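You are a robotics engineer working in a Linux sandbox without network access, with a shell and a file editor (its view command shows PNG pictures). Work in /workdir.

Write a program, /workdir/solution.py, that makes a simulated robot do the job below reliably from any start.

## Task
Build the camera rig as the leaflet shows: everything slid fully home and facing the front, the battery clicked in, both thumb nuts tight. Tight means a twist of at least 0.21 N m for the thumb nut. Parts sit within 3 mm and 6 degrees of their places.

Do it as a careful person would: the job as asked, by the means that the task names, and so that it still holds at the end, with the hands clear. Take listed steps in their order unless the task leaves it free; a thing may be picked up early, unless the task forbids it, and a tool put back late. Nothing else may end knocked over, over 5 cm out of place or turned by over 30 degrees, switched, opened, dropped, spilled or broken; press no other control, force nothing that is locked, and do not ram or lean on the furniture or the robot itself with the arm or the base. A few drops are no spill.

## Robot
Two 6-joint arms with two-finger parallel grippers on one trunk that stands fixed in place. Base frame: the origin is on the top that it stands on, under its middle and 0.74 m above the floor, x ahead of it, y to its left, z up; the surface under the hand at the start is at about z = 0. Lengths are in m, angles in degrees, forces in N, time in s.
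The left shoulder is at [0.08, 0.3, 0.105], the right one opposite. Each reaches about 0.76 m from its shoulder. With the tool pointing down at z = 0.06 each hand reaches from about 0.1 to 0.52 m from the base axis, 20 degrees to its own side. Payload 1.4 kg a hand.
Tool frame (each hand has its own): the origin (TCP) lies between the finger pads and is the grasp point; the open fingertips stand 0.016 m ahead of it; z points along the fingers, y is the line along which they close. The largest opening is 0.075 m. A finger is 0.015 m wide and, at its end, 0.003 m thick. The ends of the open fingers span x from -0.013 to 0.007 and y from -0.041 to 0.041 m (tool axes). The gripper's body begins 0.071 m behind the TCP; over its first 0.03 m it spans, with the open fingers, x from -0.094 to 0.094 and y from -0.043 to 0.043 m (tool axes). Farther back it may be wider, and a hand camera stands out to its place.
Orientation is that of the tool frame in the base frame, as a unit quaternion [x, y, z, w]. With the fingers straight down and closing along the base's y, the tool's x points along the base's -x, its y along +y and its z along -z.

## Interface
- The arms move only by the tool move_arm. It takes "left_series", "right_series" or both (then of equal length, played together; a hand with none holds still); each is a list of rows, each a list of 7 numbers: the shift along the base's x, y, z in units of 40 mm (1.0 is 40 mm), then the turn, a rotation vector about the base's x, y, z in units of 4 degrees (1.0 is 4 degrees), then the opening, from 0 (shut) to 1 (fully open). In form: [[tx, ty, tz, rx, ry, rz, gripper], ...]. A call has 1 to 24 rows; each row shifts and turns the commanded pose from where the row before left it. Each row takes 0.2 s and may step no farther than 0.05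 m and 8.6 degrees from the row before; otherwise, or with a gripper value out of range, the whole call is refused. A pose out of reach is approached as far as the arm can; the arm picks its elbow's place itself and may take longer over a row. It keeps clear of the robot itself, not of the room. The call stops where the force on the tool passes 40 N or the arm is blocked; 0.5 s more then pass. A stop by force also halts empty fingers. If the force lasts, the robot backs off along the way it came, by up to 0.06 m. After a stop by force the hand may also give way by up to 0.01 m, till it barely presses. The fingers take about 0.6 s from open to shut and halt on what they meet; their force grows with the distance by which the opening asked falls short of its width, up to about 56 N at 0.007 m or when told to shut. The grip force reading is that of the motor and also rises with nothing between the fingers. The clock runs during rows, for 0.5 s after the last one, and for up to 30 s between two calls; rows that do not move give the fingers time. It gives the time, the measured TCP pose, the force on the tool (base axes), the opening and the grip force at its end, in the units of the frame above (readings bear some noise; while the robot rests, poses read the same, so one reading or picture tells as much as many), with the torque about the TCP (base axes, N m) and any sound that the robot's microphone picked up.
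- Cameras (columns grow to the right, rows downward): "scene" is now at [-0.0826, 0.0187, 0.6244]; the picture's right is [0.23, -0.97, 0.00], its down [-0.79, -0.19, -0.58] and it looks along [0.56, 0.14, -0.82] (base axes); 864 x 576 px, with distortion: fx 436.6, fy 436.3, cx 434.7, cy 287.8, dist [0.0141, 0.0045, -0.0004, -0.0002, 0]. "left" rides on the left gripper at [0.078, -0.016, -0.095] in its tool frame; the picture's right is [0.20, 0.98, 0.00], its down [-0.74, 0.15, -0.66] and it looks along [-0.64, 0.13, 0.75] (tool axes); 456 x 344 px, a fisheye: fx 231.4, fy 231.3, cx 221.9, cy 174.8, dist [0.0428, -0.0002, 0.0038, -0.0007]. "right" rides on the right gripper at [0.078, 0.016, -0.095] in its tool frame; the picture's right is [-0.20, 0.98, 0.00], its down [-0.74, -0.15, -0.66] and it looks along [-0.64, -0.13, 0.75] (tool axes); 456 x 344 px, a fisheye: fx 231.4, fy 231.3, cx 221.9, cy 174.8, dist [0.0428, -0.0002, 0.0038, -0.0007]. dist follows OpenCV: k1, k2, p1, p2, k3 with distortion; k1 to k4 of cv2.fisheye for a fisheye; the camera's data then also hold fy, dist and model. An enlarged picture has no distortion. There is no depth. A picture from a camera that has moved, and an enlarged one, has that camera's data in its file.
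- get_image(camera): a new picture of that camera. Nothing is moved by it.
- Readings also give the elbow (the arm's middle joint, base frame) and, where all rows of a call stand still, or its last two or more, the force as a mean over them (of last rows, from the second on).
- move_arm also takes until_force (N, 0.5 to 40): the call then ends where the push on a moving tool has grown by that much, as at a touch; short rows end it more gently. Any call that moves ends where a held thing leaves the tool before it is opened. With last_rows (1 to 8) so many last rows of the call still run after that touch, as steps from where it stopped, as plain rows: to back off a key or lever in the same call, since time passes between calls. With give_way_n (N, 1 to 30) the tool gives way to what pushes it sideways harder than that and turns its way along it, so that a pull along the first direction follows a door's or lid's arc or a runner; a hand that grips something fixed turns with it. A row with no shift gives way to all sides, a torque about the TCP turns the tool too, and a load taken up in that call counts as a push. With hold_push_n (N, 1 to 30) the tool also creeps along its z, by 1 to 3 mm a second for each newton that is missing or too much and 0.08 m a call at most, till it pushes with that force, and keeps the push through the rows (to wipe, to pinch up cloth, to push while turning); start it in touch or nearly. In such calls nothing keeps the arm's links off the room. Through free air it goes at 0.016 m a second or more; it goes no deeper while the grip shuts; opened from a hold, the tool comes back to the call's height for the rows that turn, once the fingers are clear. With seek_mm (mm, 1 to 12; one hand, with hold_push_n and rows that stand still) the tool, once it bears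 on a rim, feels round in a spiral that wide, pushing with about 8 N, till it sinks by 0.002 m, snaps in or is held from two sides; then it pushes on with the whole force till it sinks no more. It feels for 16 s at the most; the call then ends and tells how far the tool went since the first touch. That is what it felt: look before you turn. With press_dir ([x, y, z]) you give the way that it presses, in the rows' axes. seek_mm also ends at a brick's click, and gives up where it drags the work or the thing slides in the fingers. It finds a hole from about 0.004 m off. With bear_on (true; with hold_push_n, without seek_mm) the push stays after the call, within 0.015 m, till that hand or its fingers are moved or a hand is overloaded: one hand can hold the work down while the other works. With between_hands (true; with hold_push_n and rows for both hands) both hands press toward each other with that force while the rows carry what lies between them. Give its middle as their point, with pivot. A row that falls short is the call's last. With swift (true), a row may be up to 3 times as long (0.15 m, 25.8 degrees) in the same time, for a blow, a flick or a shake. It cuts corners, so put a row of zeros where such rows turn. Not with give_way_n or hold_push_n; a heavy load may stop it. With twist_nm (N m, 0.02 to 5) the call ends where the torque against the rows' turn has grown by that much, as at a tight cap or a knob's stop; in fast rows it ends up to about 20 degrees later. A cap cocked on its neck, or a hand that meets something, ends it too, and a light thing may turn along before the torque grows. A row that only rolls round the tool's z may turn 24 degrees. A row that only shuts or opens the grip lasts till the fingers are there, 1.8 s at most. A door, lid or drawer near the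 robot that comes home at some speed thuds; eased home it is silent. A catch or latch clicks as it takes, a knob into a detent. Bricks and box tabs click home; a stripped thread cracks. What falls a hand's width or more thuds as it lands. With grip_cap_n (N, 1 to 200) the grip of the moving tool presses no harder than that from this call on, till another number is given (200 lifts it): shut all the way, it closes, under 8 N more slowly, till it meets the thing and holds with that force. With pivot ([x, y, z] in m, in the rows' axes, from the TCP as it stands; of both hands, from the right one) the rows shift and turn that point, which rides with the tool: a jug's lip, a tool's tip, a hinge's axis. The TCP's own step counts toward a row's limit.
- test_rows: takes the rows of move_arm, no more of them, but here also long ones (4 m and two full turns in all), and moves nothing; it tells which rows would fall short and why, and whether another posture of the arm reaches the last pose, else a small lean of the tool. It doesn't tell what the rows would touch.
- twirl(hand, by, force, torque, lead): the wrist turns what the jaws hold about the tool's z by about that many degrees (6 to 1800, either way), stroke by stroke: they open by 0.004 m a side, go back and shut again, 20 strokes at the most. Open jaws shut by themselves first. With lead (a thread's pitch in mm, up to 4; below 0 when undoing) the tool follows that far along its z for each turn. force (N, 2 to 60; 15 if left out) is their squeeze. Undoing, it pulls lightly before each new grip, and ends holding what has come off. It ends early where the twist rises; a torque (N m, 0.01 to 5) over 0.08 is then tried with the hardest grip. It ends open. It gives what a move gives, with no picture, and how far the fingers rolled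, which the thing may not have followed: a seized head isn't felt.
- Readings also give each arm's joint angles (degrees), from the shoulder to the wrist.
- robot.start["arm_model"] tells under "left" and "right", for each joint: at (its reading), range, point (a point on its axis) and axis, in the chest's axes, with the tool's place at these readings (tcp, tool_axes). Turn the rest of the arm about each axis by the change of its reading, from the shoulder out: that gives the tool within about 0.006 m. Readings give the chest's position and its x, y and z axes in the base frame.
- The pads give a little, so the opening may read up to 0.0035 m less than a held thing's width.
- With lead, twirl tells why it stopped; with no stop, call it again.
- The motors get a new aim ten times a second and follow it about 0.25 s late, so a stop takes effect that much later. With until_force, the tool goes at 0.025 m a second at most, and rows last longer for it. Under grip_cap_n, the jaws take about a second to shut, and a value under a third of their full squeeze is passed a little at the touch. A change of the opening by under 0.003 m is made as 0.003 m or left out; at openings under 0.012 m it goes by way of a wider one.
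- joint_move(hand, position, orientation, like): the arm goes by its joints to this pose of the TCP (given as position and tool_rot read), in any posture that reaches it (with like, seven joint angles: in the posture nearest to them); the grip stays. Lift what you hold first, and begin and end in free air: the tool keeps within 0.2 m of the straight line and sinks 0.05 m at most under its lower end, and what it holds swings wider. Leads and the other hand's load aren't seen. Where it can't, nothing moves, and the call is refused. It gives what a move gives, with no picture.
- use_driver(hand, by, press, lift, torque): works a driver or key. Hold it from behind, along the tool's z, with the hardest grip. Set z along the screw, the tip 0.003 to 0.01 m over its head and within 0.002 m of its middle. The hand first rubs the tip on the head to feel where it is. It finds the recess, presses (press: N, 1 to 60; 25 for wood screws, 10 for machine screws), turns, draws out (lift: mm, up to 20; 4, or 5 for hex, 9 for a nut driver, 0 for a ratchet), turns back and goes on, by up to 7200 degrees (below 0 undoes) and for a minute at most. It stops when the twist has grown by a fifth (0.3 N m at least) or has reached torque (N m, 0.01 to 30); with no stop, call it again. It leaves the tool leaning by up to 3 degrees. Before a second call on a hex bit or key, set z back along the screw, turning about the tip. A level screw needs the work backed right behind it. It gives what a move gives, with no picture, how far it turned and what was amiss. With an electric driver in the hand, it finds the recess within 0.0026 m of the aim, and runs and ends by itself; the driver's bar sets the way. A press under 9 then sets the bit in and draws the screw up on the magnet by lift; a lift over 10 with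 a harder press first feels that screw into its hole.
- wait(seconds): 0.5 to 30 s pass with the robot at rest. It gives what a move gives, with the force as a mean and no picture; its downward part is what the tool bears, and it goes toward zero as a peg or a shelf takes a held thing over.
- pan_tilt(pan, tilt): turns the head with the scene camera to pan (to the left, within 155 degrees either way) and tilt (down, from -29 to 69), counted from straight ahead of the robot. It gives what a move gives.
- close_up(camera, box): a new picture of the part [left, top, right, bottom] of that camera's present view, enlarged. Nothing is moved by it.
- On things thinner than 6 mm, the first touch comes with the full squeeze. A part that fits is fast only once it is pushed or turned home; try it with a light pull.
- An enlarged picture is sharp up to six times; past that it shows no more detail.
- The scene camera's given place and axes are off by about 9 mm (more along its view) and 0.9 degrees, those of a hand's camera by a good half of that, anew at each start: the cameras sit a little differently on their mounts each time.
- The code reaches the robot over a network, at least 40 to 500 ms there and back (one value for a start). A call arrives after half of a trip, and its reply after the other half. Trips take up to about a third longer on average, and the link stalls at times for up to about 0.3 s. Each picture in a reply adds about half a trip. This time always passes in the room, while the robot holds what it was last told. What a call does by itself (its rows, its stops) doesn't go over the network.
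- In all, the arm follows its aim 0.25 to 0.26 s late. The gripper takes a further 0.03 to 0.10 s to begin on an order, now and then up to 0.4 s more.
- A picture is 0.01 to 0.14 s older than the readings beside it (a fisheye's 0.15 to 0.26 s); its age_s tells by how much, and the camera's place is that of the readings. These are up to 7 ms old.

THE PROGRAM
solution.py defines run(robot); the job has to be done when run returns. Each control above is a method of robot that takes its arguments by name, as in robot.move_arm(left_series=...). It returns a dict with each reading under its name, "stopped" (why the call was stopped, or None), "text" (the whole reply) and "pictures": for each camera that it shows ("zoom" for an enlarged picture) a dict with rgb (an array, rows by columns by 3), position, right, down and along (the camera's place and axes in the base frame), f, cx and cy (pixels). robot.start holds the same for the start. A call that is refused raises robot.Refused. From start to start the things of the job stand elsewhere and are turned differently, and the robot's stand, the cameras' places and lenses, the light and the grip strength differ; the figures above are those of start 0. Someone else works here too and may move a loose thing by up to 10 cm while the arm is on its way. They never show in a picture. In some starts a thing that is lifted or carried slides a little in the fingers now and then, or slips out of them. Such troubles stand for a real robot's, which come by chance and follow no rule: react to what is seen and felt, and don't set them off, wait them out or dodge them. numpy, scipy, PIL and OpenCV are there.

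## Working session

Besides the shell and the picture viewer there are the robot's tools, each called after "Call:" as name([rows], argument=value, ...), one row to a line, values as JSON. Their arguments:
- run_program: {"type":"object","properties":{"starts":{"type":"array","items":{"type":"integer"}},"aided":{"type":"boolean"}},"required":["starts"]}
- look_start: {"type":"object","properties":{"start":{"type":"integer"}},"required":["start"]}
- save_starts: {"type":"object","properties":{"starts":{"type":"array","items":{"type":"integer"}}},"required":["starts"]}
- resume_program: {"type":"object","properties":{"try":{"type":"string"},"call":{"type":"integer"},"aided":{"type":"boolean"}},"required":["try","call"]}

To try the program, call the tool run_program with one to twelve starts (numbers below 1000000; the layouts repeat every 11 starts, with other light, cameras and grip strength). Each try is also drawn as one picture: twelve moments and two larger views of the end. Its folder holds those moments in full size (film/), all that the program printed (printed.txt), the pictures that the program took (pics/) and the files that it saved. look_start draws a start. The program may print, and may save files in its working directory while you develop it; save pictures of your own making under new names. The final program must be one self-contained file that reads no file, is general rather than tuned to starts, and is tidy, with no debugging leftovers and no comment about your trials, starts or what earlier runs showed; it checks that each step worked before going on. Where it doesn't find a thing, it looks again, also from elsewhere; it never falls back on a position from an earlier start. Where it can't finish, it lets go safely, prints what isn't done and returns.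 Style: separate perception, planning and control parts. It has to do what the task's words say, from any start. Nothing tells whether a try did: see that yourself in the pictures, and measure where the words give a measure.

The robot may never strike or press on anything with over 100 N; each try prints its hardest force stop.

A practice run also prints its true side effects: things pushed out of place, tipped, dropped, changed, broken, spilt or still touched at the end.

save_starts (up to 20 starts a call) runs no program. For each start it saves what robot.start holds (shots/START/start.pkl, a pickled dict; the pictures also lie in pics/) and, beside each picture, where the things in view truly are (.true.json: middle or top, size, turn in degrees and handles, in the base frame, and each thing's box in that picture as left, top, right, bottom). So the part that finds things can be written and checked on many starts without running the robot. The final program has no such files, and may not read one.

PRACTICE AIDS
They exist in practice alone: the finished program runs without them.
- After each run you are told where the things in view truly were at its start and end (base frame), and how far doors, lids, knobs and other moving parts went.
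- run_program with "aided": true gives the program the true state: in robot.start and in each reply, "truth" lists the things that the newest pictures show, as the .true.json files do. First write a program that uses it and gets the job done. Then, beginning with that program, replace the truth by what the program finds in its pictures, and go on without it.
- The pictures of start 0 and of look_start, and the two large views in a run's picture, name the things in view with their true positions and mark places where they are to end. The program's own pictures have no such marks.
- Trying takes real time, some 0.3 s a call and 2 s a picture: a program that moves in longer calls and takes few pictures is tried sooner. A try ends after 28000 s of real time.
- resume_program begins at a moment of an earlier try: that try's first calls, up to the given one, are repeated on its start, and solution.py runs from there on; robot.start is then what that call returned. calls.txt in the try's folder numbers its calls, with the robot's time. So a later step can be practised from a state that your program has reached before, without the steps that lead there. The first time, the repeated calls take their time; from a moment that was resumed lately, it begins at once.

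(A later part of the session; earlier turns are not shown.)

View /workdir/out/a.png

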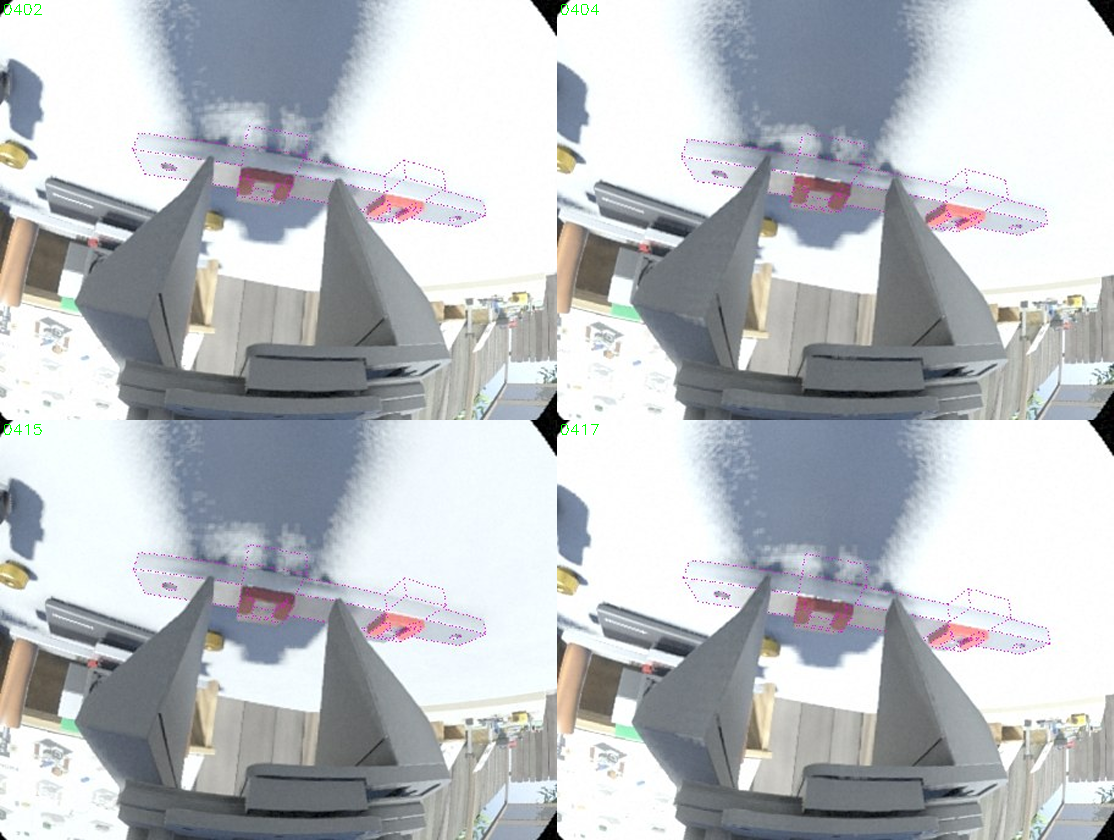

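```bash
cd /workdir && cat dev/hooks.py | head -175; ls runs/084_start146 | grep -v "^ov" | head -30
```

```text
# ---- development hooks ----
import pickle, io, os, sys, time, json
np.set_printoptions(precision=2, suppress=True, linewidth=200)
class Counted:
    def __init__(s, robot, n=0): s.r = robot; s.n = n; s.start = robot.start; s.Refused = robot.Refused; s.truth = {}; s.last = None
    def __getattr__(s, name):
        f = getattr(s.r, name)
        def g(**k):
            r = f(**k); s.n += 1; s.last = r
            if r.get('truth'): s.truth = r['truth']
            if name != 'close_up' and name != 'get_image':
                t = r.get('text', '')
                extra = [l for l in t.split('\n') if any(w in l.lower() for w in ('sound', 'heard', 'click', 'thud', 'slip', 'short'))]
                if extra: say('   text:', ' | '.join(extra)[:300])
            return r
        return g
ROBOT = None
LOG = open('log.txt', 'w')
def fmt(a):
    if isinstance(a, np.ndarray) and a.shape == (6,): return '[' + ' '.join(f'{v:.1f}' for v in a / spread_of(1, 1)) + ']'
    if isinstance(a, (float, np.floating)): return f'{a:.4g}'
    return str(a)
def say(*a): LOG.write(f'{ROBOT.n if ROBOT else 0} ' + ' '.join(map(fmt, a)) + '\n'); LOG.flush()
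def spy(cls, name, after):
    f = getattr(cls, name) if isinstance(cls, type) else globals()[name]
    def g(*a, **k):
        r = f(*a, **k); t = after(r, *a, **k)
        if t is not None: say(f'  {name}', *t)
        return r
    if isinstance(cls, type): setattr(cls, name, g)
    else: globals()[name] = g
def mis(s):
    a, b, c = s.misfit(); return f'short {a/MM:.1f} beside {b/MM:.1f} turn {c/DEG:.1f}'
def frc(s): return np.round(s.host.pose()[:3, :3].T @ s.driver.force, 0)
def tiperr(s): return np.round((apply(s.body.pose_in(s.host), s.tips) - apply(s.joint.at(0), s.tips)) / MM, 1).tolist()
for _c in (Fitting, Shoeing): spy(_c, 'goes_in', lambda r, s, a: (a, r, tiperr(s), frc(s), f'w {s.arm.width/MM:.1f}'))
spy(Fitting, 'approach', lambda r, s: (tiperr(s), 'doubt', np.sqrt(np.diag(s.body.doubt(s.host)))))
spy(Fitting, 'wiggle', lambda r, s, *a: (float(a[0]), mis(s), frc(s), f'w {s.arm.width/MM:.1f}'))
spy(Fitting, 'slide_to', lambda r, s, *a: ('   ', mis(s), frc(s)))
spy(Fitting, 'advance', lambda r, s: (mis(s),))
spy(Sleeving, 'sight', lambda r, s, c: (s.joint.name, r, mis(s), f'askew {s.askew()/MM:.1f}'))
spy(Fitting, 'sight', lambda r, s, c: (s.joint.name, r, mis(s)))
spy(Fitting, 'has_shifted', lambda r, s: (r,) if r else None)
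spy(Fitting, 'regrasp', lambda r, s, *a: (mis(s), f'w {s.arm.width/MM:.1f}'))
spy(Screwing, 'twist', lambda r, s, a: (f'{r:.2f} h {s.short()/MM:.1f} w {s.arm.width/MM:.1f}',))
spy(Driver, 'home_in', lambda r, s, g, o, m, *t: (f'{m()/MM:.2f}',))
spy(Handler, 'reach', lambda r, s, b, h, *a: (pose_twist(inv(b.pose() @ h.tool()) @ h.arm.tool.pose()),))
spy(Handler, 'seize', lambda r, s, b, h, *a: None if b.joint else (f'{h.arm.width/MM:.1f}/{h.grasp.pinch.width}', ROBOT.last[h.arm.hand + '_grasp_force']))
spy(Handler, 'check_load', lambda r, s, a: (pose_twist(inv(a.load.grasp.pads()) @ inv(a.load.local) @ pose(a.load.grasp.pinch.contact())),))
def describe(leg):
    if leg is None: return 'NONE'
    T = leg.body.pose() @ leg.pick.tool()
    return f"{leg.body.kind} {leg.pick.arm.hand[0]}{leg.pick.grasp.pinch.centre}{'S'*leg.pick.grasp.skewed}{np.arccos(-T[2,2])/DEG:.0f}deg cost {leg.cost:.1f} " + ('PASS' if leg.taker else 'seat' if leg.goal is None else f'put {leg.goal[:2,3].round(2)}')
spy(None, 'plan_leg', lambda r, *a: (describe(r),))
spy(None, 'plan_stroke', lambda r, *a: (r and (r[0].hand, round(np.arccos(-r[1].tool[2, 2]) / DEG), 6 * len(r[2]) - 6),))
_learn = Driver.learn
def _l(s, start):
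    with open('follow.pkl', 'ab') as f: pickle.dump(dict(hand=s.arm.hand, start=start, q=s.arm.q, miss=s.command - s.lean * s.friction - s.bearing(s.arm.q) - s.arm.q, lean=s.lean.copy(), friction=s.friction.copy(), load=s.arm.load and s.arm.load.kind), f)
    _learn(s, start)
Driver.learn = _l
spy(Driver, 'has_lost_load', lambda r, s, look: ('ALARM', r, f'w {s.arm.width/MM:.1f}') if look else None)
spy(World, 'look_at_load', lambda r, s, a: None if r else ('NOT SEEN',))
_send = Driver.send
def _sd(s, commands, **o):
    c0 = s.command
    try: _send(s, commands, **o)
    except Trouble as t:
        if 'stopped' in str(t): say('   SEND from', np.round(c0 / DEG).tolist(), 'to', np.round(commands[-1] / DEG).tolist(), len(commands), 'at', np.round(s.arm.q / DEG).tolist(), s.force)
        raise
Driver.send = _sd
_tr = Trouble.__init__
def _t(s, *a): _tr(s, *a); say('TROUBLE', *a)
Trouble.__init__ = _t
SHARED = {**{'M' + k: v for k, v in MODELS.items()}, **{'H' + k: v for k, v in HANDLINGS.items()}}
class P(pickle.Pickler):
    def persistent_id(s, o):
        if isinstance(o, Counted): return 'robot'
        if isinstance(o, type) and globals().get(o.__name__) is o and o.__module__ == World.__module__: return 'C' + o.__name__
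        if isinstance(o, (Model, Handling)): return next(k for k, v in SHARED.items() if v is o)
class U(pickle.Unpickler):
    def persistent_load(s, k): return ROBOT if k == 'robot' else globals()[k[1:]] if k[0] == 'C' else SHARED[k]
Scout.__getstate__ = lambda s: {k: v for k, v in s.__dict__.items() if k != 'start'}
Finder.__getstate__ = lambda s: {**s.__dict__, 'patterns': {}}
def _gs(s): return {**s.__dict__, 'rgb': None, 'ov': None, '_levels': []}
View.__getstate__ = _gs
def save(state, tag):
    with open(f'state_{tag.replace(" ", "_")}.pkl', 'wb') as f: pickle.dump(ROBOT.n, f); P(f).dump(state)
    say('SAVED', tag)
def load(path):
    with open(path, 'rb') as f: ROBOT.n = pickle.load(f); return U(f).load()
_init = Sighting.__init__
SHOTS = [0]
def _sight(s, world, view, camera, frame, pieces, leeway=0.0):
    _init(s, world, view, camera, frame, pieces, leeway)
    s.view, s.name = view, getattr(frame, 'kind', 'tool')
    if s.length > 0 and CFG.get('draw', 1):
        cams, poses = s.fit.place(s.fit.x); s.px = Edges(view, cams[0], s.fit.models, poses, s.fit.wanted, 3, 1500).pixels
Sighting.__init__ = _sight
def _seen(s, w, view, camera, body, tell=True):
    if s.length > 0 and CFG.get('draw', 1):
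        if not hasattr(view, 'ov'): view.ov = (255 * (view.rgb[:, :, ::-1] / 255.) ** .6).astype('u1').copy(); view.n = ROBOT.n
        for x, y in np.rint(s.px).astype(int):
            if 0 <= y < view.ov.shape[0] and 0 <= x < view.ov.shape[1]: view.ov[y, x] = (255, 0, 255) if s.good else (0, 255, 255)
        cv2.imwrite(f'ov{view.n:04d}.jpg', view.ov, [1, 88])
    if s.length > 0 and tell: say('     see', camera.name[0], s.name, f'{s.score:.2f} {s.length*1e3:.0f}mm', s.fit.x, 'WIDE' * (np.ndim(s.leeway) > 0) + ('' if s.good else ' BAD' if s.shown else ' few'))
spy(World, 'best_sighting', _seen)
def _dump(s, w, view, camera, body):
    if body.kind == CFG.get('dump') and s.shown:
        with open(f'dump{ROBOT.n:04d}.pkl', 'wb') as f: pickle.dump(ROBOT.n, f); P(f).dump((w, view, camera, body, cv2.imencode('.jpg', view.rgb, [1, 97])[1]))
spy(World, 'best_sighting', _dump)
spy(Finder, 'bear_out', lambda r, s, c, b: (b.kind, 'lost' if b.astray else 'ok' if b.found_from is None else 'open'))
def kind_of(n): return {'leaflet': 'easel'}.get(n.split()[-1], n.split()[-1])
def layout_of(robot):
    tr = robot.start['truth']; tr = tr['things'] if isinstance(tr, dict) else tr
    st = next(t for t in tr if 'stand' in t['name'])
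    lay = min(LAYOUTS.values(), key=lambda l: np.linalg.norm(np.array(l[0]['centre']) - st['centre']))
    out = []
    for t in lay:
        n = kind_of(t['name']); T = flat_pose(*t['centre'][:2], t['yaw'] * DEG, .005 if n == 'filter' else 0)
        out.append((n, T @ rest(n, LYING) if t['tilt'] else T))
    return out
def truth_world(robot, w=None):
    w = w or World(robot)
    for n, T in layout_of(robot):
        b = next(b for b in w.missing() if b.kind == n); suppose(b, b.model, None, T, 1.5, 1, True); b.astray = False; b.certainty = 99; w.on_table.append(T[:2, 3])
    return w
TRUE = []
def off(kind, T):
    if not TRUE: return ''
    k = kind.replace('filled_', ''); m = MODELS[k]
    U = min((U for n, U in TRUE if n == k), key=lambda U: np.linalg.norm(apply(U, m.centre) - apply(T, m.centre)))
    d = np.linalg.norm(apply(U, m.centre) - apply(T, m.centre)) / MM; a = min(pose_gap(T @ S, U)[1] for S in symmetries_of(k)) / DEG
    return f'{"T" if d < 20 and a < 12 else "R" if d < 20 else "F"}{d:.0f}/{a:.0f}'
def _trials(r, s, body, view, camera, centre):
    if CFG.get('draw', 1) and r:
        best = max(r, key=lambda t: t.evidence).sighting; best.name = body.kind; _seen(best, s.world, view, camera, body, False)
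    return (camera.name[0], body.kind, ' '.join(f'[{off(body.kind, t.guess.pose)} g{t.guess.score:.2f} f{t.sighting.score:.2f} e{t.evidence:.0f}]' for t in r))
spy(Finder, 'trials', _trials)
spy(Finder, 'accept', lambda r, s, t, rv: (t.body.kind, off(t.body.kind, t.body.pose()), f'cert {t.body.certainty:.0f}', t.body.centre()))
spy(Finder, 'recall', lambda r, s, c, b: (b.kind, not b.astray))
spy(Finder, 'search', lambda r, s, c, *a: (c.name, 'missing', [b.kind for b in s.world.missing()], f'cpu {time.process_time():.0f}'))
spy(World, 'lose', lambda r, s, b: (b.kind,))
spy(Scout, 'go_to_lookout', lambda r, s, l: (len(l), r and r.hand, r and r.tool.pose()[:3, 3]))
spy(Scout, 'overlook', lambda r, s, b, h: (r,))
spy(Scout, 'calibrate', lambda r, s, a: (a.hand, np.round(a.links.errors[:6] / DEG, 1).tolist()))
import traceback
_persist = Job.persist
def _p(s, action, attempts):
    def act():
        try: action()
        except Trouble: raise
        except Exception: say('CRASH', traceback.format_exc()); raise
    return _persist(s, act, attempts)
Job.persist = _p
def truth_of(body):
    tr = ROBOT.truth; tr = tr['things'] if isinstance(tr, dict) else tr
    c = [t for t in tr if kind_of(t['name']) == body.kind]
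    return min(c, key=lambda t: np.linalg.norm(body.centre() - t['centre'])) if c else None
JOB = []
def presave(cls, name):
    f = getattr(cls, name)
    def g(s, *a):
        if JOB: save(JOB[0], f'{name}{ROBOT.n}')
        return f(s, *a)
    setattr(cls, name, g)
presave(Latching, 'click'); presave(Screwing, 'tighten')
spy(Driver, 'bear_down', lambda r, s, f, p: (s.arm.hand, f, (s.arm.q / DEG).round().tolist(), s.heard))
def peek(s):
    if not CFG.get('peek'): return ''
    ROBOT.get_image(camera=s.arm.hand)
    out = []
    for b in (s.body, s.host):
        t = truth_of(b); out.append(None if t is None else (np.round(np.array(t['centre']) * 1e3, 1).tolist(), t.get('yaw')))
calls.txt
film
film.png
follow.pkl
log.txt
pics
printed.txt
solution.py
state_battery.pkl
state_camera.pkl
state_click183.pkl
state_hood.pkl
state_left_grip.pkl
state_right_grip.pkl
state_start.pkl
```

```bash
cd /workdir && grep -E " bar " runs/084_start146/log.txt | head -20 | cut -c1-220; cat src/f_xfinder.py
```

```text
54   trials s bar [F61/75 g0.22 f0.29 e-85]
55   trials s bar [R12/164 g0.22 f0.83 e24] [F61/75 g0.21 f0.27 e-91]
55   accept bar F21/180 cert 16 [0.34 0.29 0.01]
60      see l bar 0.75 1210mm [0.1 -3.0 3.6 -0.3 0.6 0.6] 
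60   bear_out bar ok
74      see l bar 1.06 326mm [-0.1 0.3 0.1 -0.0 0.0 0.0] 
398 ===== top bar cpu 79 17:47:35
398   plan_leg bar l(45, -16, 7.5)30deg cost 1.9 seat
400      see l bar 0.80 1447mm [-0.1 -0.7 -0.5 -0.3 -0.0 -0.0] 
402      see l bar 0.69 1393mm [-0.9 -0.5 0.1 -0.3 -0.1 0.1] 
404      see l bar 0.73 1337mm [1.4 0.3 0.0 -0.5 0.0 -0.0] 
408 ===== top bar cpu 80 17:47:51
411   plan_leg bar l(45, -16, 7.5)30deg cost 2.4 seat
413      see l bar 0.79 1436mm [0.1 -0.6 -0.2 -0.3 -0.0 -0.1] 
415      see l bar 0.69 1400mm [-0.8 -0.6 0.1 -0.2 -0.1 0.2] 
417      see l bar 0.68 1360mm [-0.3 0.2 -0.1 -0.6 -0.1 -0.1] 
421 ===== top bar cpu 81 17:48:09
424   plan_leg bar l(-45, -16, 7.5)40deg cost 2.7 seat
426      see l bar 0.72 1473mm [0.9 0.0 -0.1 -0.3 -0.0 0.2] 
428      see l bar 0.77 1471mm [-0.2 -0.4 -0.0 0.5 -0.0 0.1] 


# =====================================================================================
# Perception: finding the things that are astray
# =====================================================================================

IN_HOLDER = shift(z=5 * MM)


def resting_turns(kind):
    """The turns in which a thing can come to rest on the table, but for those that look the same."""
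    model, symmetries = MODELS[kind], symmetries_of(kind)[:, :3, :3]
    middle, planes = model.skin(7 * MM).mean((0, 1)), ConvexHull(model.corners).equations
    heights = -(planes[:, :3] @ middle + planes[:, 3])
    turns = []
    for i in np.argsort(heights):
        R = Rotation.align_vectors([-Z], [planes[i, :3]])[0].as_matrix()
        footprint = middle + heights[i] * (0.12 * np.array([X, Y, -X, -Y]) - Z) @ R
        stable = (footprint @ planes[:, :3].T + planes[:, 3]).max() < 0.5 * MM and not (kind == "grip" and R[2, 2] < -0.5)
        if stable and all((symmetries @ other[2] @ R[2]).max() < math.cos(20 * DEG) for other in turns):
            turns.append(R)
    return turns


def symmetries_of(kind):
    if kind in HANDLINGS:
        return HANDLINGS[kind].symmetries
    return spins(Z, (0, 0, 0), 2 if kind.endswith("holder") else 1)


def alike(kind, A, B, angle):
    """Whether two poses show a thing in about the same place and way."""
    model = MODELS[kind]
    cosine = (np.trace(A[:3, :3].T @ B[:3, :3] @ symmetries_of(kind)[:, :3, :3], axis1=1, axis2=2).max() - 1) / 2
    return cosine > math.cos(angle) and np.linalg.norm(apply(A, model.centre) - apply(B, model.centre)) < angle * model.radius


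def suppose(frame, model, parent, local, shift_mm, yaw_deg, firm):
    """Puts a frame at a pose that is doubtful along the table; a firm one is sure in its height and tilt."""
    tilt = 0.1 if firm else 3.0
    frame.place(parent, local, np.zeros(6))
    frame.loosen(spread_of([shift_mm, shift_mm, 0.15 if firm else 1.5], [tilt, tilt, yaw_deg]),
                 pose(model.centre, frame.pose()[:3, :3].T))


class Trial(NamedTuple):
    """A guess that has been fitted to a picture."""
    body: Body
    guess: Guess
    sighting: Sighting
    evidence: float


class Finder:
    """Guesses from full pictures where things are, and tries the guesses on enlarged ones."""

    PROMISING, CONVINCING, FITTING, SURE = 0.2, 0.2, 0.75, 8.0
    FIELD = np.array([(x, y, 0.02) for x in np.arange(-0.04, 0.85, 0.04) for y in np.arange(-0.84, 0.85, 0.04)])

    def __init__(self, world):
        self.world, self.patterns = world, {}
        self.probe = Frame(world.belief, None, np.eye(4), np.zeros(6))
        self.unseen = np.ones(len(self.FIELD))

    def within_reach(self, points, slack):
        bases = np.array([arm.kinematics.base for arm in self.world.arms])
        away = np.linalg.norm((points[:, None] - bases)[..., :2], axis=2).min(1)
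        return (away < 0.8 + slack) & (away > 0.11 - slack) & (points[:, 0] > -0.1)

    def shape_of(self, body):
        """The name of the model by which a thing is searched."""
        filter_ = self.world.the("filter")
        return "filled_holder" if body.kind == "holder" and filter_.astray and not filter_.tumbled else body.kind

    def patterns_of(self, body):
        shape = self.shape_of(body)
        if (shape, body.tumbled) not in self.patterns:
            if shape not in HANDLINGS:
                poses = [np.eye(4)]
            else:
                poses = [rest(shape, R) for R in (resting_turns(shape) if body.tumbled else HANDLINGS[shape].rests)]
            repeats = [np.isclose(symmetries_of(shape)[:, :3, :3] @ T[2, :3] @ T[2, :3], 1, atol=0.01).sum() for T in poses]
            self.patterns[shape, body.tumbled] = [Pattern(MODELS[shape], T, 360 // count if count < 3 else 1)
                                                  for T, count in zip(poses, repeats)]
        return self.patterns[shape, body.tumbled]

    def guesses(self, body, view, camera_pose, allowed):
        found = [guess for pattern in self.patterns_of(body) for guess in pattern.search(view, camera_pose, allowed)]
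        return sorted(found, key=lambda guess: -guess.score)

    def plausible(self, body, T, camera, eye):
        """Whether a thing could stand at a pose, and would show from an eye."""
        world, model = self.world, MODELS[self.shape_of(body)]
        points = apply(T, model.skin(14 * MM)[:, ::2].reshape(-1, 3))
        if body.kind == "easel":
            stand = apply(inv(T), world.the("stand").centre())
            return T[:3, 1] @ T[:3, 3] > 0 and -0.5 < stand[1] < -0.12 and abs(stand[0]) < 0.3
        centre = apply(T, model.centre)
        if any(kind == body.kind and np.linalg.norm(place - centre) < 0.02 for kind, place in world.mistakes):
            return False
        if not self.within_reach(centre[None], 0.01)[0]:
            return False
        for other in world.known():
            if (other.model.distance(apply(inv(other.pose()), points)) < 0).mean() > 0.12:
                return False
        return T[:, 3] @ world.wall > 0.07 and unhidden(world.screens(camera), eye, points).mean() > 0.5

    def try_pose(self, view, camera, model, parent, T, firm):
        suppose(self.probe, model, parent, T, 2.5, 6 if parent is None else 2, firm)
        return Sighting(self.world, view, camera, self.probe, [(model, np.eye(4))])

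    def trials(self, body, view, camera, centre):
        """The fits of the likeliest poses of a thing round a point, and of the best one turned about."""
        shape = self.shape_of(body)
        model, chosen = MODELS[shape], []

        def near(points, slack):
            return np.linalg.norm((points - centre)[:, :2], axis=1) < 0.02 + 0.2 * model.radius + slack

        def add(guess):
            if not any(alike(shape, guess.pose, other.pose, 25 * DEG) for other in chosen):
                chosen.append(guess)

        guesses = self.guesses(body, view, camera.pose(), near)
        for guess in guesses[:200]:
            if guess.score > 0.6 * guesses[0].score and len(chosen) < 3 + 4 * body.tumbled:
                add(guess)
        if chosen:
            middle = pose(apply(chosen[0].pose, model.centre))
            add(chosen[0]._replace(pose=middle @ turn(Z, math.pi) @ inv(middle) @ chosen[0].pose))
        chosen = [guess for guess in chosen if self.plausible(body, guess.pose, camera, camera.pose()[:3, 3])]
        sightings = [self.try_pose(view, camera, model, None, guess.pose, not body.tumbled) for guess in chosen]
        return [Trial(body, guess, sighting, sighting.evidence) for guess, sighting in zip(chosen, sightings) if sighting.shown]

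    def accept(self, trial, rivals):
        world, body = self.world, trial.body
        filled = self.shape_of(body) != body.kind
        suppose(body, body.model, None, trial.guess.pose, 40, 20, not body.tumbled)
        trial.sighting.believe(body)
        body.astray, body.joint = False, None
        body.certainty = min([trial.evidence - rival.evidence for rival in rivals] + [2 * self.SURE])
        body.found_from = None if body.kind in ("stand", "easel") else trial.sighting.camera.pose()[:3, 3]
        if filled:
            filter_ = world.the("filter")
            filter_.place(body, IN_HOLDER, spread_of([0.7, 0.4, 0.4], [0.7, 0.3, 0.5]))
            filter_.attach(None)
            filter_.astray, filter_.certainty = False, body.certainty

    def examine(self, camera, bodies, centre, bias=None):
        """Decides by an enlarged picture which of some things stands at a point, and how.

        A bias is a pose and the evidence that there is for it already.
        """
        view = self.world.picture(camera, centre, max(body.model.radius for body in bodies) + 0.025)
        trials = [trial for body in bodies for trial in self.trials(body, view, camera, centre)]
        if bias is not None:
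            trials = [trial._replace(evidence=trial.evidence + bias[1] * alike(trial.body.kind, trial.guess.pose, bias[0], 45 * DEG))
                      for trial in trials]
        best = max(trials, key=lambda trial: trial.evidence, default=None)
        if best is None or best.guess.score < self.CONVINCING or best.sighting.score < self.FITTING:
            return False
        self.accept(best, [trial for trial in trials if trial.body is not best.body
                           or not alike(best.body.kind, trial.guess.pose, best.guess.pose, 45 * DEG)])
        return True

    def reconsider(self, camera, body):
        """Weighs once more which way a thing faces."""
        body.astray, found_from = True, body.found_from
        self.examine(camera, [body], body.centre(), (body.pose(), body.certainty))
        body.astray, body.found_from = False, found_from

    def recall(self, camera, body):
        """Looks for a missed thing where it was, farther home on its host, and for the filter in its holder."""
        places = [(body.parent, body.local)]
        if body.joint is not None:
            places += [(body.parent, body.joint.at(short * MM)) for short in {0, body.joint.last_stretch}]
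        if body.kind == "filter" and not self.world.the("holder").astray:
            places.append((self.world.the("holder"), IN_HOLDER))
        best = None
        for parent, local in places:
            centre = apply(local if parent is None else parent.pose() @ local, body.model.centre)
            if camera is self.world.scene or camera.sees(centre, 30):
                view = self.world.picture(camera, centre, body.model.radius + 0.025)
                sighting = self.try_pose(view, camera, body.model, parent, local, not body.tumbled)
                if sighting.shown and sighting.score > 0.85 and (best is None or sighting.evidence > best[0].evidence):
                    best = sighting, parent, local
        if best is not None:
            suppose(body, body.model, *best[1:], 5, 5, not body.tumbled)
            best[0].believe(body)
            body.attach(None if body.joint is None else body.parent)
            body.astray = False

    def search(self, camera, shots, bodies):
        """Searches full pictures, each given with its camera's pose, for some missed things."""
        for body in bodies:
            if body.was_seen():
                self.recall(camera, body)
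        leads = [(guess, body.kind, T[:3, 3]) for body in {body.kind: body for body in bodies if body.astray}.values()
                 for view, T in shots for guess in self.guesses(body, view, T, self.within_reach)[:100]
                 if guess.score > self.PROMISING]
        leads.sort(key=lambda lead: (lead[1] != "stand", lead[1] != "easel", -lead[0].score))
        centres = np.array([apply(guess.pose, MODELS[kind].centre) for guess, kind, _ in leads]).reshape(-1, 3)
        open_, failures = np.ones(len(leads), bool), dict.fromkeys(INVENTORY, 0)
        for i, (guess, kind, eye) in enumerate(leads):
            wanted = {body.kind: body for body in bodies if body.astray}
            if not (open_[i] and kind in wanted and failures[kind] < 5):
                continue
            close = np.linalg.norm((centres - centres[i])[:, :2], axis=1) < 0.015 + 0.2 * MODELS[kind].radius
            kinds = {leads[j][1] for j in np.flatnonzero(close & open_) if leads[j][0].score > 0.6 * guess.score}
            open_ &= ~(close & np.array([lead[1] == kind and np.array_equal(lead[2], eye) for lead in leads]))
            if self.plausible(wanted[kind], guess.pose, camera, eye):
                open_ &= ~(close & np.array([lead[1] in kinds for lead in leads]))
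                failures[kind] += not self.examine(camera, [wanted[other] for other in sorted(kinds & set(wanted))], centres[i])
        for view, T in shots:
            local = apply(inv(T), self.FIELD)
            shown = view.shows(view.project(local), 15) & (local[:, 2] > 0.05)
            shown &= np.linalg.norm(local, axis=1) < 2.3 * T[2, 3]
            self.unseen[shown & unhidden(self.world.screens(camera), T[:3, 3], self.FIELD)] *= 0.15

    def check(self, view, camera, bodies):
        """Refines things by a full picture; those that neither it nor an enlarged one shows in their places are missed."""
        world = self.world
        for body in bodies:
            if camera.sees(body.centre(), 20) and not body.astray:
                if body.found_from is not None:
                    self.bear_out(camera, body)
                    continue
                sighting = world.observe(view, camera, body)
                if sighting.shown and not sighting.good and sighting.length > 3 * body.model.radius:
                    sighting = world.look_at(camera, body)
                    if sighting.shown and not sighting.good:
                        world.lose(body)

    def bear_out(self, camera, body):
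        """Tries whether a thing that was found from one side shows from another, too."""
        world, centre = self.world, body.centre()
        if unit(camera.pose()[:3, 3] - centre) @ unit(body.found_from - centre) < math.cos(20 * DEG):
            view = world.picture(camera, centre, body.model.radius + 0.025)
            sighting = world.best_sighting(view, camera, body)
            if sighting.shown and sighting.length > 3 * body.model.radius:
                if sighting.score > 0.72:
                    sighting.believe(body)
                    body.found_from = None
                    world.on_table.append(centre[:2])
                elif sighting.score < 0.6:
                    world.lose(body)

    def prospects(self):
        """How likely each point of the field is to show something that is missed."""
        world, likely = self.world, np.zeros(len(self.FIELD))
        for body in world.missing():
            middle, width = (body.centre(), 0.1) if body.was_seen() else (world.the("stand").centre(), 0.45)
            likely += 1 / (1 + (np.linalg.norm((self.FIELD - middle)[:, :2], axis=1) / width) ** 8)
        for body in world.known():
            likely *= body.model.box_distance(apply(inv(body.pose()), self.FIELD * [1, 1, 0])) > 0.01
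        return likely * self.unseen * self.within_reach(self.FIELD, 0) * (self.FIELD @ world.wall[:3] + world.wall[3] > 0.15)
```

```bash
cd /workdir && cat src/f_world.py src/i_scout.py
```

```text
# =====================================================================================
# Perception: the arms, the cameras and the things, kept up to date by looking
# =====================================================================================

WIDEST = 0.075
BERTH = 0.02
NOWHERE = shift(z=-2)
INVENTORY = ("stand", "easel", "holder", "filter", "camera", "battery", "hood", "grip", "grip", "bar", "nut", "nut",
             "light", "microphone", "windshield")


def tool_reading(reply, hand):
    return pose(reply[hand + "_position"], Rotation.from_quat(reply[hand + "_tool_rot"]).as_matrix())


class Camera(Frame):
    """A camera on its mount; `wide` is a full picture of it, which tells its lens."""

    def __init__(self, belief, name, parent, local, deviations, wide):
        super().__init__(belief, parent, local, deviations)
        self.name, self.wide = name, wide

    def pixels(self, points):
        return self.wide.project(apply(inv(self.pose()), points))

    def sees(self, point, border=10):
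        return apply(inv(self.pose()), point)[2] > 0.03 and bool(self.wide.shows(self.pixels(point), border))

    def window(self, centre, radius):
        """The box in the full picture round a ball, or None if that takes about the whole picture."""
        size = self.wide.size
        pixels = self.pixels(centre + radius * np.vstack([self.pose()[:3, :2].T, -self.pose()[:3, :2].T]))
        shape = size / size[1] if self.name == "scene" else np.ones(2)
        half = max((np.ptp(pixels, axis=0) / shape).max(), size[1] / 7) * shape / 2
        if half[1] > 0.42 * size[1]:
            return None
        middle = np.clip((pixels.min(0) + pixels.max(0)) / 2, half + 1, size - half - 1)
        return [int(round(v)) for v in (*(middle - half), *(middle + half))]


class Arm:
    """What is known of one arm. Its readings place the TCP best in the middle of its field, pointing down."""

    ZEROED_AT = np.array([0, 25, 75, 80, 0, 0]) * DEG

    def __init__(self, belief, hand, start):
        self.hand, self.kinematics = hand, Kinematics(hand, start["arm_model"][hand])
        reading = tool_reading(start, hand)
        self.q, self.width, self.load = self.kinematics.solve(reading)[0], start[hand + "_gripper_width"], None
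        self.links = Links(belief, self.kinematics, self.ZEROED_AT)
        self.tool = Slack(belief, self.links)
        self.tool.expect(None, self.kinematics.tool(self.ZEROED_AT), spread_of(2.5, 90))
        self.links.read(self.q)
        wide = View(start["pictures"][hand], hand)
        self.camera = Camera(belief, hand, self.tool, inv(reading) @ wide.given, spread_of(np.array([4, 4, 7]), 0.35), wide)

    def read(self, reply):
        q = self.kinematics.measure(reply[self.hand + "_joint angles"], tool_reading(reply, self.hand))
        self.tool.fade(stride(self.q, q))
        self.links.read(q)
        self.q, self.width = q, reply[self.hand + "_gripper_width"]
        if self.load is not None:
            self.load.pressed_to = self.width

    def true_tool(self, q):
        """Where the tool truly is at these readings."""
        return self.links.footing() @ self.kinematics.tool(q + self.links.bends(q)) @ self.tool.local

    def posture_for(self, T, rough=False):
        """The readings at which the tool truly has this pose, and their room to the joints' ends."""
        q, room = self.kinematics.solve(inv(self.links.footing()) @ T @ inv(self.tool.local))
        q = q - (self.links.errors[:6] if rough else self.links.bends(q))
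        return q, np.minimum(room, np.minimum(q - self.kinematics.low, self.kinematics.high - q).min(-1))

    def tool_for(self, T):
        """The tool's pose that gives the load this pose."""
        return T @ inv(self.load.local)

    def folded(self, swing=110):
        """The posture in which the arm is drawn in, swung so many degrees to its own side."""
        return np.array([-self.kinematics.sign * swing, -25, 100, 75, 0, 0]) * DEG

    def hand_pieces(self, width):
        """Fingers and palm in the tool's axes."""
        return [(finger, shift(y=side * width / 2)) for side, finger in zip(SIDES, FINGERS)] + [(PALMS[self.hand], np.eye(4))]

    def link_piece(self, q, berth=0.0):
        rods = [Drum(a / MM, b / MM, (radius + berth) / MM, WHITE, drawn=False)
                for (a, b), radius in zip(self.kinematics.limbs(q), Kinematics.LIMB_RADII)]
        return Model(rods), inv(self.kinematics.tool(q))

    def fingers(self):
        return self.hand_pieces(self.width)[:2]

    def pieces(self, berth=0.0):
        return self.hand_pieces(self.width) + [self.link_piece(self.q, berth)]


class Sighting:
    """How well a frame's models fit one picture, and what that tells of its pose."""

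    def __init__(self, world, view, camera, frame, pieces, leeway=0.0):
        self.camera, self.seen = camera, frame.pose_in(camera)
        belief, eye = world.belief, camera.pose()
        corners = np.vstack([apply(local, model.corners) for model, local in pieces])
        centre, radius = corners.mean(0), np.linalg.norm(np.ptp(corners, axis=0)) / 2
        self.floor, self.leeway = scatter(spread_of(0.3, 0.3 * MM / radius / DEG), pose(centre)), leeway
        slopes = frame.slopes(camera)
        prior = slopes @ belief.covariance @ slopes.T + self.floor + leeway
        follow = belief.covariance @ slopes.T @ np.linalg.inv(prior)
        stray = 2.5 * math.sqrt(np.trace(prior[:3, :3]))
        others = [(other.pose(), other.slopes(None) @ follow, parts)
                  for other, parts in world.in_line(camera, frame, apply(frame.pose(), centre), radius + stray)]
        eye_follows = camera.slopes(None) @ follow

        def place(x):
            moved = eye @ twist_pose(eye_follows @ x)
            own = moved @ self.seen @ twist_pose(x)
            poses = [own @ local for _, local in pieces]
            for T, follows, parts in others:
                T = T @ twist_pose(follows @ x)
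                poses += [T @ local for _, local in parts]
            return [moved], poses

        models = [model for model, _ in pieces + [part for *_, parts in others for part in parts]]
        fit = Fit([view], models, range(len(pieces)), place, prior).run(searches=1 + (stray > 3 * MM) + (stray > 0.02))
        self.fit, self.score, self.length = fit, fit.score, sum(fit.length.values())
        self.shown = self.length > min(0.03, 1.5 * radius)
        self.good = self.shown and self.score > 0.5
        self.evidence = (self.score - 0.65) * self.length / (6 * MM)
        sharpness = np.linalg.inv(fit.covariance)
        self.information, self.pull = sharpness - fit.prior, sharpness @ fit.x

    def beats(self, other):
        """Whether this fit, which had more leeway, is clearly the better one."""
        return self.good and self.score > max(0.7, other.score + 0.06 + 0.008 / self.length) and self.length > 0.6 * other.length

    def believe(self, frame):
        frame.belief.covariance[frame.slots, frame.slots] += self.leeway
        blur = np.linalg.inv(np.eye(6) + self.information @ self.floor)
        frame.belief.update(frame, self.camera, self.seen, blur @ self.information, blur @ self.pull)


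class World:
    """Everything on the table."""

    def __init__(self, robot):
        self.robot, self.belief, self.setbacks = robot, Belief(), 0
        self.arms = [Arm(self.belief, hand, robot.start) for hand in HANDS]
        self.bodies = [Body(self.belief, kind, NOWHERE, np.zeros(6)) for kind in INVENTORY]
        self.on_table, self.mistakes = [arm.kinematics.base[:2] for arm in self.arms], []
        wide = View(robot.start["pictures"]["scene"], "scene")
        self.neck = Frame(self.belief, None, wide.given, spread_of(0.3, 0.04))
        self.scene = Camera(self.belief, "scene", self.neck, np.eye(4), spread_of(np.array([6, 6, 12]), 0.7), wide)
        self.plates = Body(self.belief, "plates", np.eye(4), spread_of(0.3, 0.03))

    @property
    def wall(self):
        """A plane just behind the easel, past which no arm goes."""
        easel = self.the("easel")
        T = easel.pose() if easel.was_seen() else flat_pose(0.8, 0, -math.pi / 2)
        return np.append(-T[:3, 1], T[:3, 1] @ T[:3, 3] + 0.2)

    def the(self, kind):
        return next(body for body in self.bodies if body.kind == kind)

    def known(self):
        return [body for body in self.bodies if not body.astray]

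    def missing(self):
        return [body for body in self.bodies if body.astray]

    def lose(self, body):
        """Marks a thing as missed, and forgets a place that was never borne out; the filter and its holder go together."""
        pair = self.the("filter"), self.the("holder")
        together = body in pair and not pair[0].tumbled and np.linalg.norm(pair[0].centre() - pair[1].centre()) < 0.04
        mistaken = (pair[1] if together else body).found_from is not None
        for missed in pair if together else [body]:
            missed.astray, missed.found_from = True, None
            if mistaken:
                self.mistakes.append((missed.kind, missed.centre()))
                missed.place(None, NOWHERE, np.zeros(6))

    def read(self, reply):
        for arm in self.arms:
            arm.read(reply)

    def loose(self):
        return [body for body in self.known() if body.kind in HANDLINGS and body.parent is None]

    def other(self, arm):
        return next(other for other in self.arms if other is not arm)

    def things(self, without=()):
        return [(POLE, np.eye(4))] + [(body.model, body.pose()) for body in self.bodies if body not in without]

    def obstacles(self, arm, without=()):
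        """Models and poses of all that an arm has to keep off."""
        other = self.other(arm)
        return self.things([arm.load, *without]) + [(model, other.tool.pose() @ local) for model, local in other.pieces(BERTH)]

    def obstacles_when_parked(self, arm, without):
        """The same once the other arm is folded away."""
        other = self.other(arm)
        model, local = other.link_piece(other.folded(), BERTH + 0.01)
        return self.things(without) + [(model, other.true_tool(other.folded()) @ local)]

    def family(self, body):
        """A thing and all that it is fitted on, from the stand up."""
        return (self.family(body.parent) if body.parent in self.bodies else []) + [body]

    def in_view(self, camera):
        """The frames, with their pieces, that a camera may show."""
        groups = [(body, body.pieces()) for body in self.known()]
        groups += [(self.plates, [(POLE, np.eye(4))])] * (camera is not self.scene)
        return groups + [(arm.tool, arm.fingers() if camera is arm.camera else arm.pieces()) for arm in self.arms]

    def screens(self, camera, without=None):
        """Models and poses of all that may hide something from a camera."""
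        return [(model, frame.pose() @ local) for frame, pieces in self.in_view(camera) if frame is not without
                for model, local in pieces]

    def in_line(self, camera, frame, centre, radius):
        """The frames, with their pieces, that a camera sees before or behind a ball."""
        eye = camera.pose()[:3, 3]

        def cone(point, size):
            return unit(point - eye), math.asin(min(1.0, size / np.linalg.norm(point - eye)))

        axis, angle = cone(centre, radius)
        for other, pieces in self.in_view(camera):
            cones = [cone(apply(other.pose() @ local, model.centre), model.radius) for model, local in pieces]
            near = [piece for piece, (way, width) in zip(pieces, cones)
                    if width > 1.5 or math.acos(np.clip(way @ axis, -1, 1)) < angle + width]
            if near and other is not frame:
                yield other, near

    def turn_head(self, pan, tilt):
        self.read(self.robot.pan_tilt(pan=float(np.clip(pan, -150, 150)), tilt=float(np.clip(tilt, -25, 68))))
        self.scene.wide = self.picture(self.scene)
        self.neck.place(None, self.scene.wide.given, spread_of(0.3, 0.04))
        return self.scene.wide

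    def face(self, point):
        way = point - self.scene.pose()[:3, 3]
        return self.turn_head(math.atan2(point[1], point[0]) / DEG, math.atan2(-way[2], math.hypot(*way[:2])) / DEG)

    def picture(self, camera, centre=None, radius=None):
        """A new picture: the full one, or a ball enlarged."""
        if camera is self.scene and centre is not None and not camera.sees(centre, 70):
            self.face(centre)
        window = None if centre is None else camera.window(centre, radius)
        if window is None:
            return View(self.robot.get_image(camera=camera.name)["pictures"][camera.name], camera.name)
        return View(self.robot.close_up(camera=camera.name, box=window)["pictures"]["zoom"], camera.name)

    def best_sighting(self, view, camera, body):
        """Fits a thing to a picture; where it does not fit well, it may have moved a little."""
        best = Sighting(self, view, camera, body, body.pieces())
        for factor, enough in ((1.0, 1.0 if body.grasp is None else 1.2), (6.0, 0.75)):
            if best.shown and best.score < enough:
                wider = Sighting(self, view, camera, body, body.pieces(), factor * body.play())
                best = wider if wider.beats(best) else best
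        return best

    def observe(self, view, camera, body):
        sighting = self.best_sighting(view, camera, body)
        if sighting.good:
            sighting.believe(body)
        return sighting

    def look(self, camera, bodies, centre=None, radius=None):
        """Takes one picture and refines these bodies by it, one after the other."""
        view = self.picture(camera, centre, radius)
        return {body: self.observe(view, camera, body) for body in bodies}

    def picture_of(self, camera, body):
        stray = 2.5 * math.sqrt(np.linalg.eigvalsh(body.doubt(camera)[:3, :3])[-1])
        return self.picture(camera, body.centre(), body.model.radius + stray + 8 * MM)

    def look_at(self, camera, body):
        return self.observe(self.picture_of(camera, body), camera, body)

    def look_at_load(self, arm):
        """Looks how a load lies in the fingers, and tells whether it was seen. It may have swung round between the pads."""
        def evidence(angle):
            body.local = pads @ turn(Y, angle * DEG) @ inv(pads) @ local
            sightings = [Sighting(self, view, camera, body, body.pieces(), 2 * body.play()) for camera, view in views]
            return sum(sighting.evidence for sighting in sightings if sighting.shown) + 4 * (angle == 0)

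        body, local, pads = arm.load, arm.load.local, pose(arm.load.grasp.pinch.contact())
        view = self.picture_of(arm.camera, body)
        sighting = self.best_sighting(view, arm.camera, body)
        if sighting.good and sighting.score > 1.0:
            sighting.believe(body)
            return True
        middle = apply(arm.tool.pose(), pads[:3, 3])
        radius = np.linalg.norm(body.centre() - middle) + body.model.radius + 0.015
        views = [(camera, self.picture(camera, middle, radius)) for camera in (arm.camera, self.scene)]
        angle = max(range(-100, 101, 20), key=evidence)
        if evidence(angle) < 2:
            body.local = local
            return False
        if angle:
            body.loosen(spread_of([4, 0.3, 4], [1, 10, 1]), inv(body.local) @ pads)
        return any([self.observe(view, camera, body).good for camera, view in views])

    def find_mount(self, arm):
        """Learns where a hand's camera sits from the open fingers that it shows."""
        view = self.picture(arm.camera, apply(arm.tool.pose(), [-0.005, 0, 0]), 0.058)
        sighting = Sighting(self, view, arm.camera, arm.tool, arm.fingers())
        if sighting.good:
            sighting.believe(arm.tool)
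        return sighting.good


# =====================================================================================
# Control: looking about
# =====================================================================================

class Scout:
    """Moves the head and the hands' cameras about to find the things and to check on them."""

    CAUTIOUS = ((0.06, 0.13), (0.035, 0.12), (0.02, 0.1))

    def __init__(self, world, drivers):
        self.world, self.drivers, self.finder = world, drivers, Finder(world)

    def survey(self, bodies, tilt=52):
        world = self.world
        self.finder.search(world.scene, [(world.turn_head(pan, tilt), world.scene.pose()) for pan in (45, -45, 0)], bodies)

    def go_to_lookout(self, lookouts):
        """Brings a hand to the best of some lookouts that it can get to."""
        for arm, q in lookouts[:4]:
            driver = self.drivers.use(arm)
            driver.opening = WIDEST
            if driver.way_to(q, self.CAUTIOUS) is not None:
                driver.travel(q, self.CAUTIOUS)
                return arm
        return None

    def look_at(self, body, arms, distance, gap, earlier):
        """Brings a hand to where its camera sees a thing well, from a new side."""
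        points = apply(body.pose(), body.model.skin(14 * MM)[:, 0])
        arm = self.go_to_lookout(plan_lookout(self.world, arms, points, np.ones(len(points)), distance, gap, body, earlier))
        if arm is not None:
            earlier.append(arm.camera.pose()[:3, 3])
        return arm

    def look_round(self, arm, view, reach=0.5):
        """Checks the things on the table that a hand's camera shows, and searches for those that are missed."""
        world, camera = self.world, arm.camera
        distances = {body: np.linalg.norm(body.centre() - camera.pose()[:3, 3]) for body in world.known()
                     if body.parent is None and body.kind != "easel"}
        self.finder.check(view, camera, [body for body in sorted(distances, key=distances.get)
                                         if distances[body] < (reach if body.found_from is None else 0.65)])
        if world.missing():
            self.finder.search(camera, [(view, camera.pose())], world.missing())

    def calibrate(self, arm):
        """Learns an arm's errors from how its camera sees the stand and the things round it."""
        world, stand, earlier, fitted = self.world, self.world.the("stand"), [], 0
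        for _ in range(6):
            if self.look_at(stand, [arm], 0.45, 0.07 if fitted == 0 else 0.05, earlier) is None:
                continue
            view = world.picture(arm.camera)
            sighting = Sighting(world, view, arm.camera, stand, stand.pieces())
            if sighting.score > 0.75 and sighting.length > 0.6:
                sighting.believe(stand)
                self.look_round(arm, view)
                fitted += 1
                if fitted == 2:
                    break
        if not fitted:
            raise Trouble(f"the {arm.hand} hand's camera does not find the stand")

    def start(self):
        """Gets to know the cameras, the arms and the table."""
        world = self.world
        for side, arm in zip((1, -1), world.arms):
            world.find_mount(arm)
            world.look(world.scene, [world.plates], np.array([0.06, side * 0.23, 0]), 0.07)
        landmarks = [world.the("stand"), world.the("easel")]
        self.survey(landmarks, 48)
        for arm, driver in self.drivers.items():
            driver.withdraw(max(0.0, 0.19 - arm.tool.pose()[2, 3]) * Z)
        if landmarks[0].astray:
            self.survey([body for body in landmarks if body.astray], 42)
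        for driver in self.drivers.values():
            driver.park(self.CAUTIOUS)
        self.survey(world.missing())
        if landmarks[0].astray:
            raise Trouble("the stand is not to be seen")
        for arm in world.arms:
            self.calibrate(arm)

    def make_sure(self):
        """Looks from another side at each thing that has been seen from one side only."""
        world, eyes = self.world, {}
        for _ in world.bodies:
            body = next((body for body in world.known() if body.found_from is not None), None)
            if body is None:
                break
            earlier = eyes.setdefault(body, [body.found_from])
            arm = self.look_at(body, world.arms, 0.4, 0.05, earlier)
            if arm is not None:
                self.look_round(arm, world.picture(arm.camera))
            if arm is None or len(earlier) > 2:
                body.found_from = None

    def find_missing(self, rounds):
        """Looks from place after place till nothing is missed."""
        world, earlier = self.world, []
        self.make_sure()
        for round_ in range(rounds):
            if not world.missing():
                break
            if round_ == 5:
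                self.finder.unseen[:], world.mistakes = 1, []
                for body in world.missing():
                    body.tumbled = body.kind in HANDLINGS
            if round_ % 4 == 1:
                self.survey(world.missing())
            else:
                weights = self.finder.prospects() + 1e-9
                arm = self.go_to_lookout(plan_lookout(world, world.arms, Finder.FIELD, weights, 0.45, 0.05, None, earlier[-2:]))
                if arm is not None:
                    earlier.append(arm.camera.pose()[:3, 3])
                    self.look_round(arm, world.picture(arm.camera))
            self.make_sure()
        self.finder.unseen[:] = 1

    def overlook(self, body, hold):
        """Looks from above a grasp at a thing and its neighbours; tells whether all is as it was planned for."""
        world, arm, driver = self.world, hold.arm, self.drivers.use(hold.arm)
        before = {other: other.pose() for other in world.known() if np.linalg.norm(other.centre() - body.centre()) < 0.2}
        tool = body.pose() @ hold.tool() @ shift(z=-0.05)
        driver.opening = WIDEST
        driver.travel(plan_overlook(driver.space(), tool))
        self.look_round(arm, world.picture(arm.camera), 0.35)
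        earlier = [arm.camera.pose()[:3, 3]]
        for attempt in range(3):
            if body.astray or body.certainty > Finder.SURE:
                break
            looker = self.look_at(body, world.arms, 0.3, 0.03, earlier) if attempt else arm
            if looker is not None:
                self.finder.reconsider(looker.camera, body)
        body.certainty, body.found_from = 2 * Finder.SURE, None
        gaps = np.array([pose_gap(T, other.pose()) for other, T in before.items()])
        return not any(other.astray for other in before) and (gaps < [8 * MM, 8 * DEG]).all()
```

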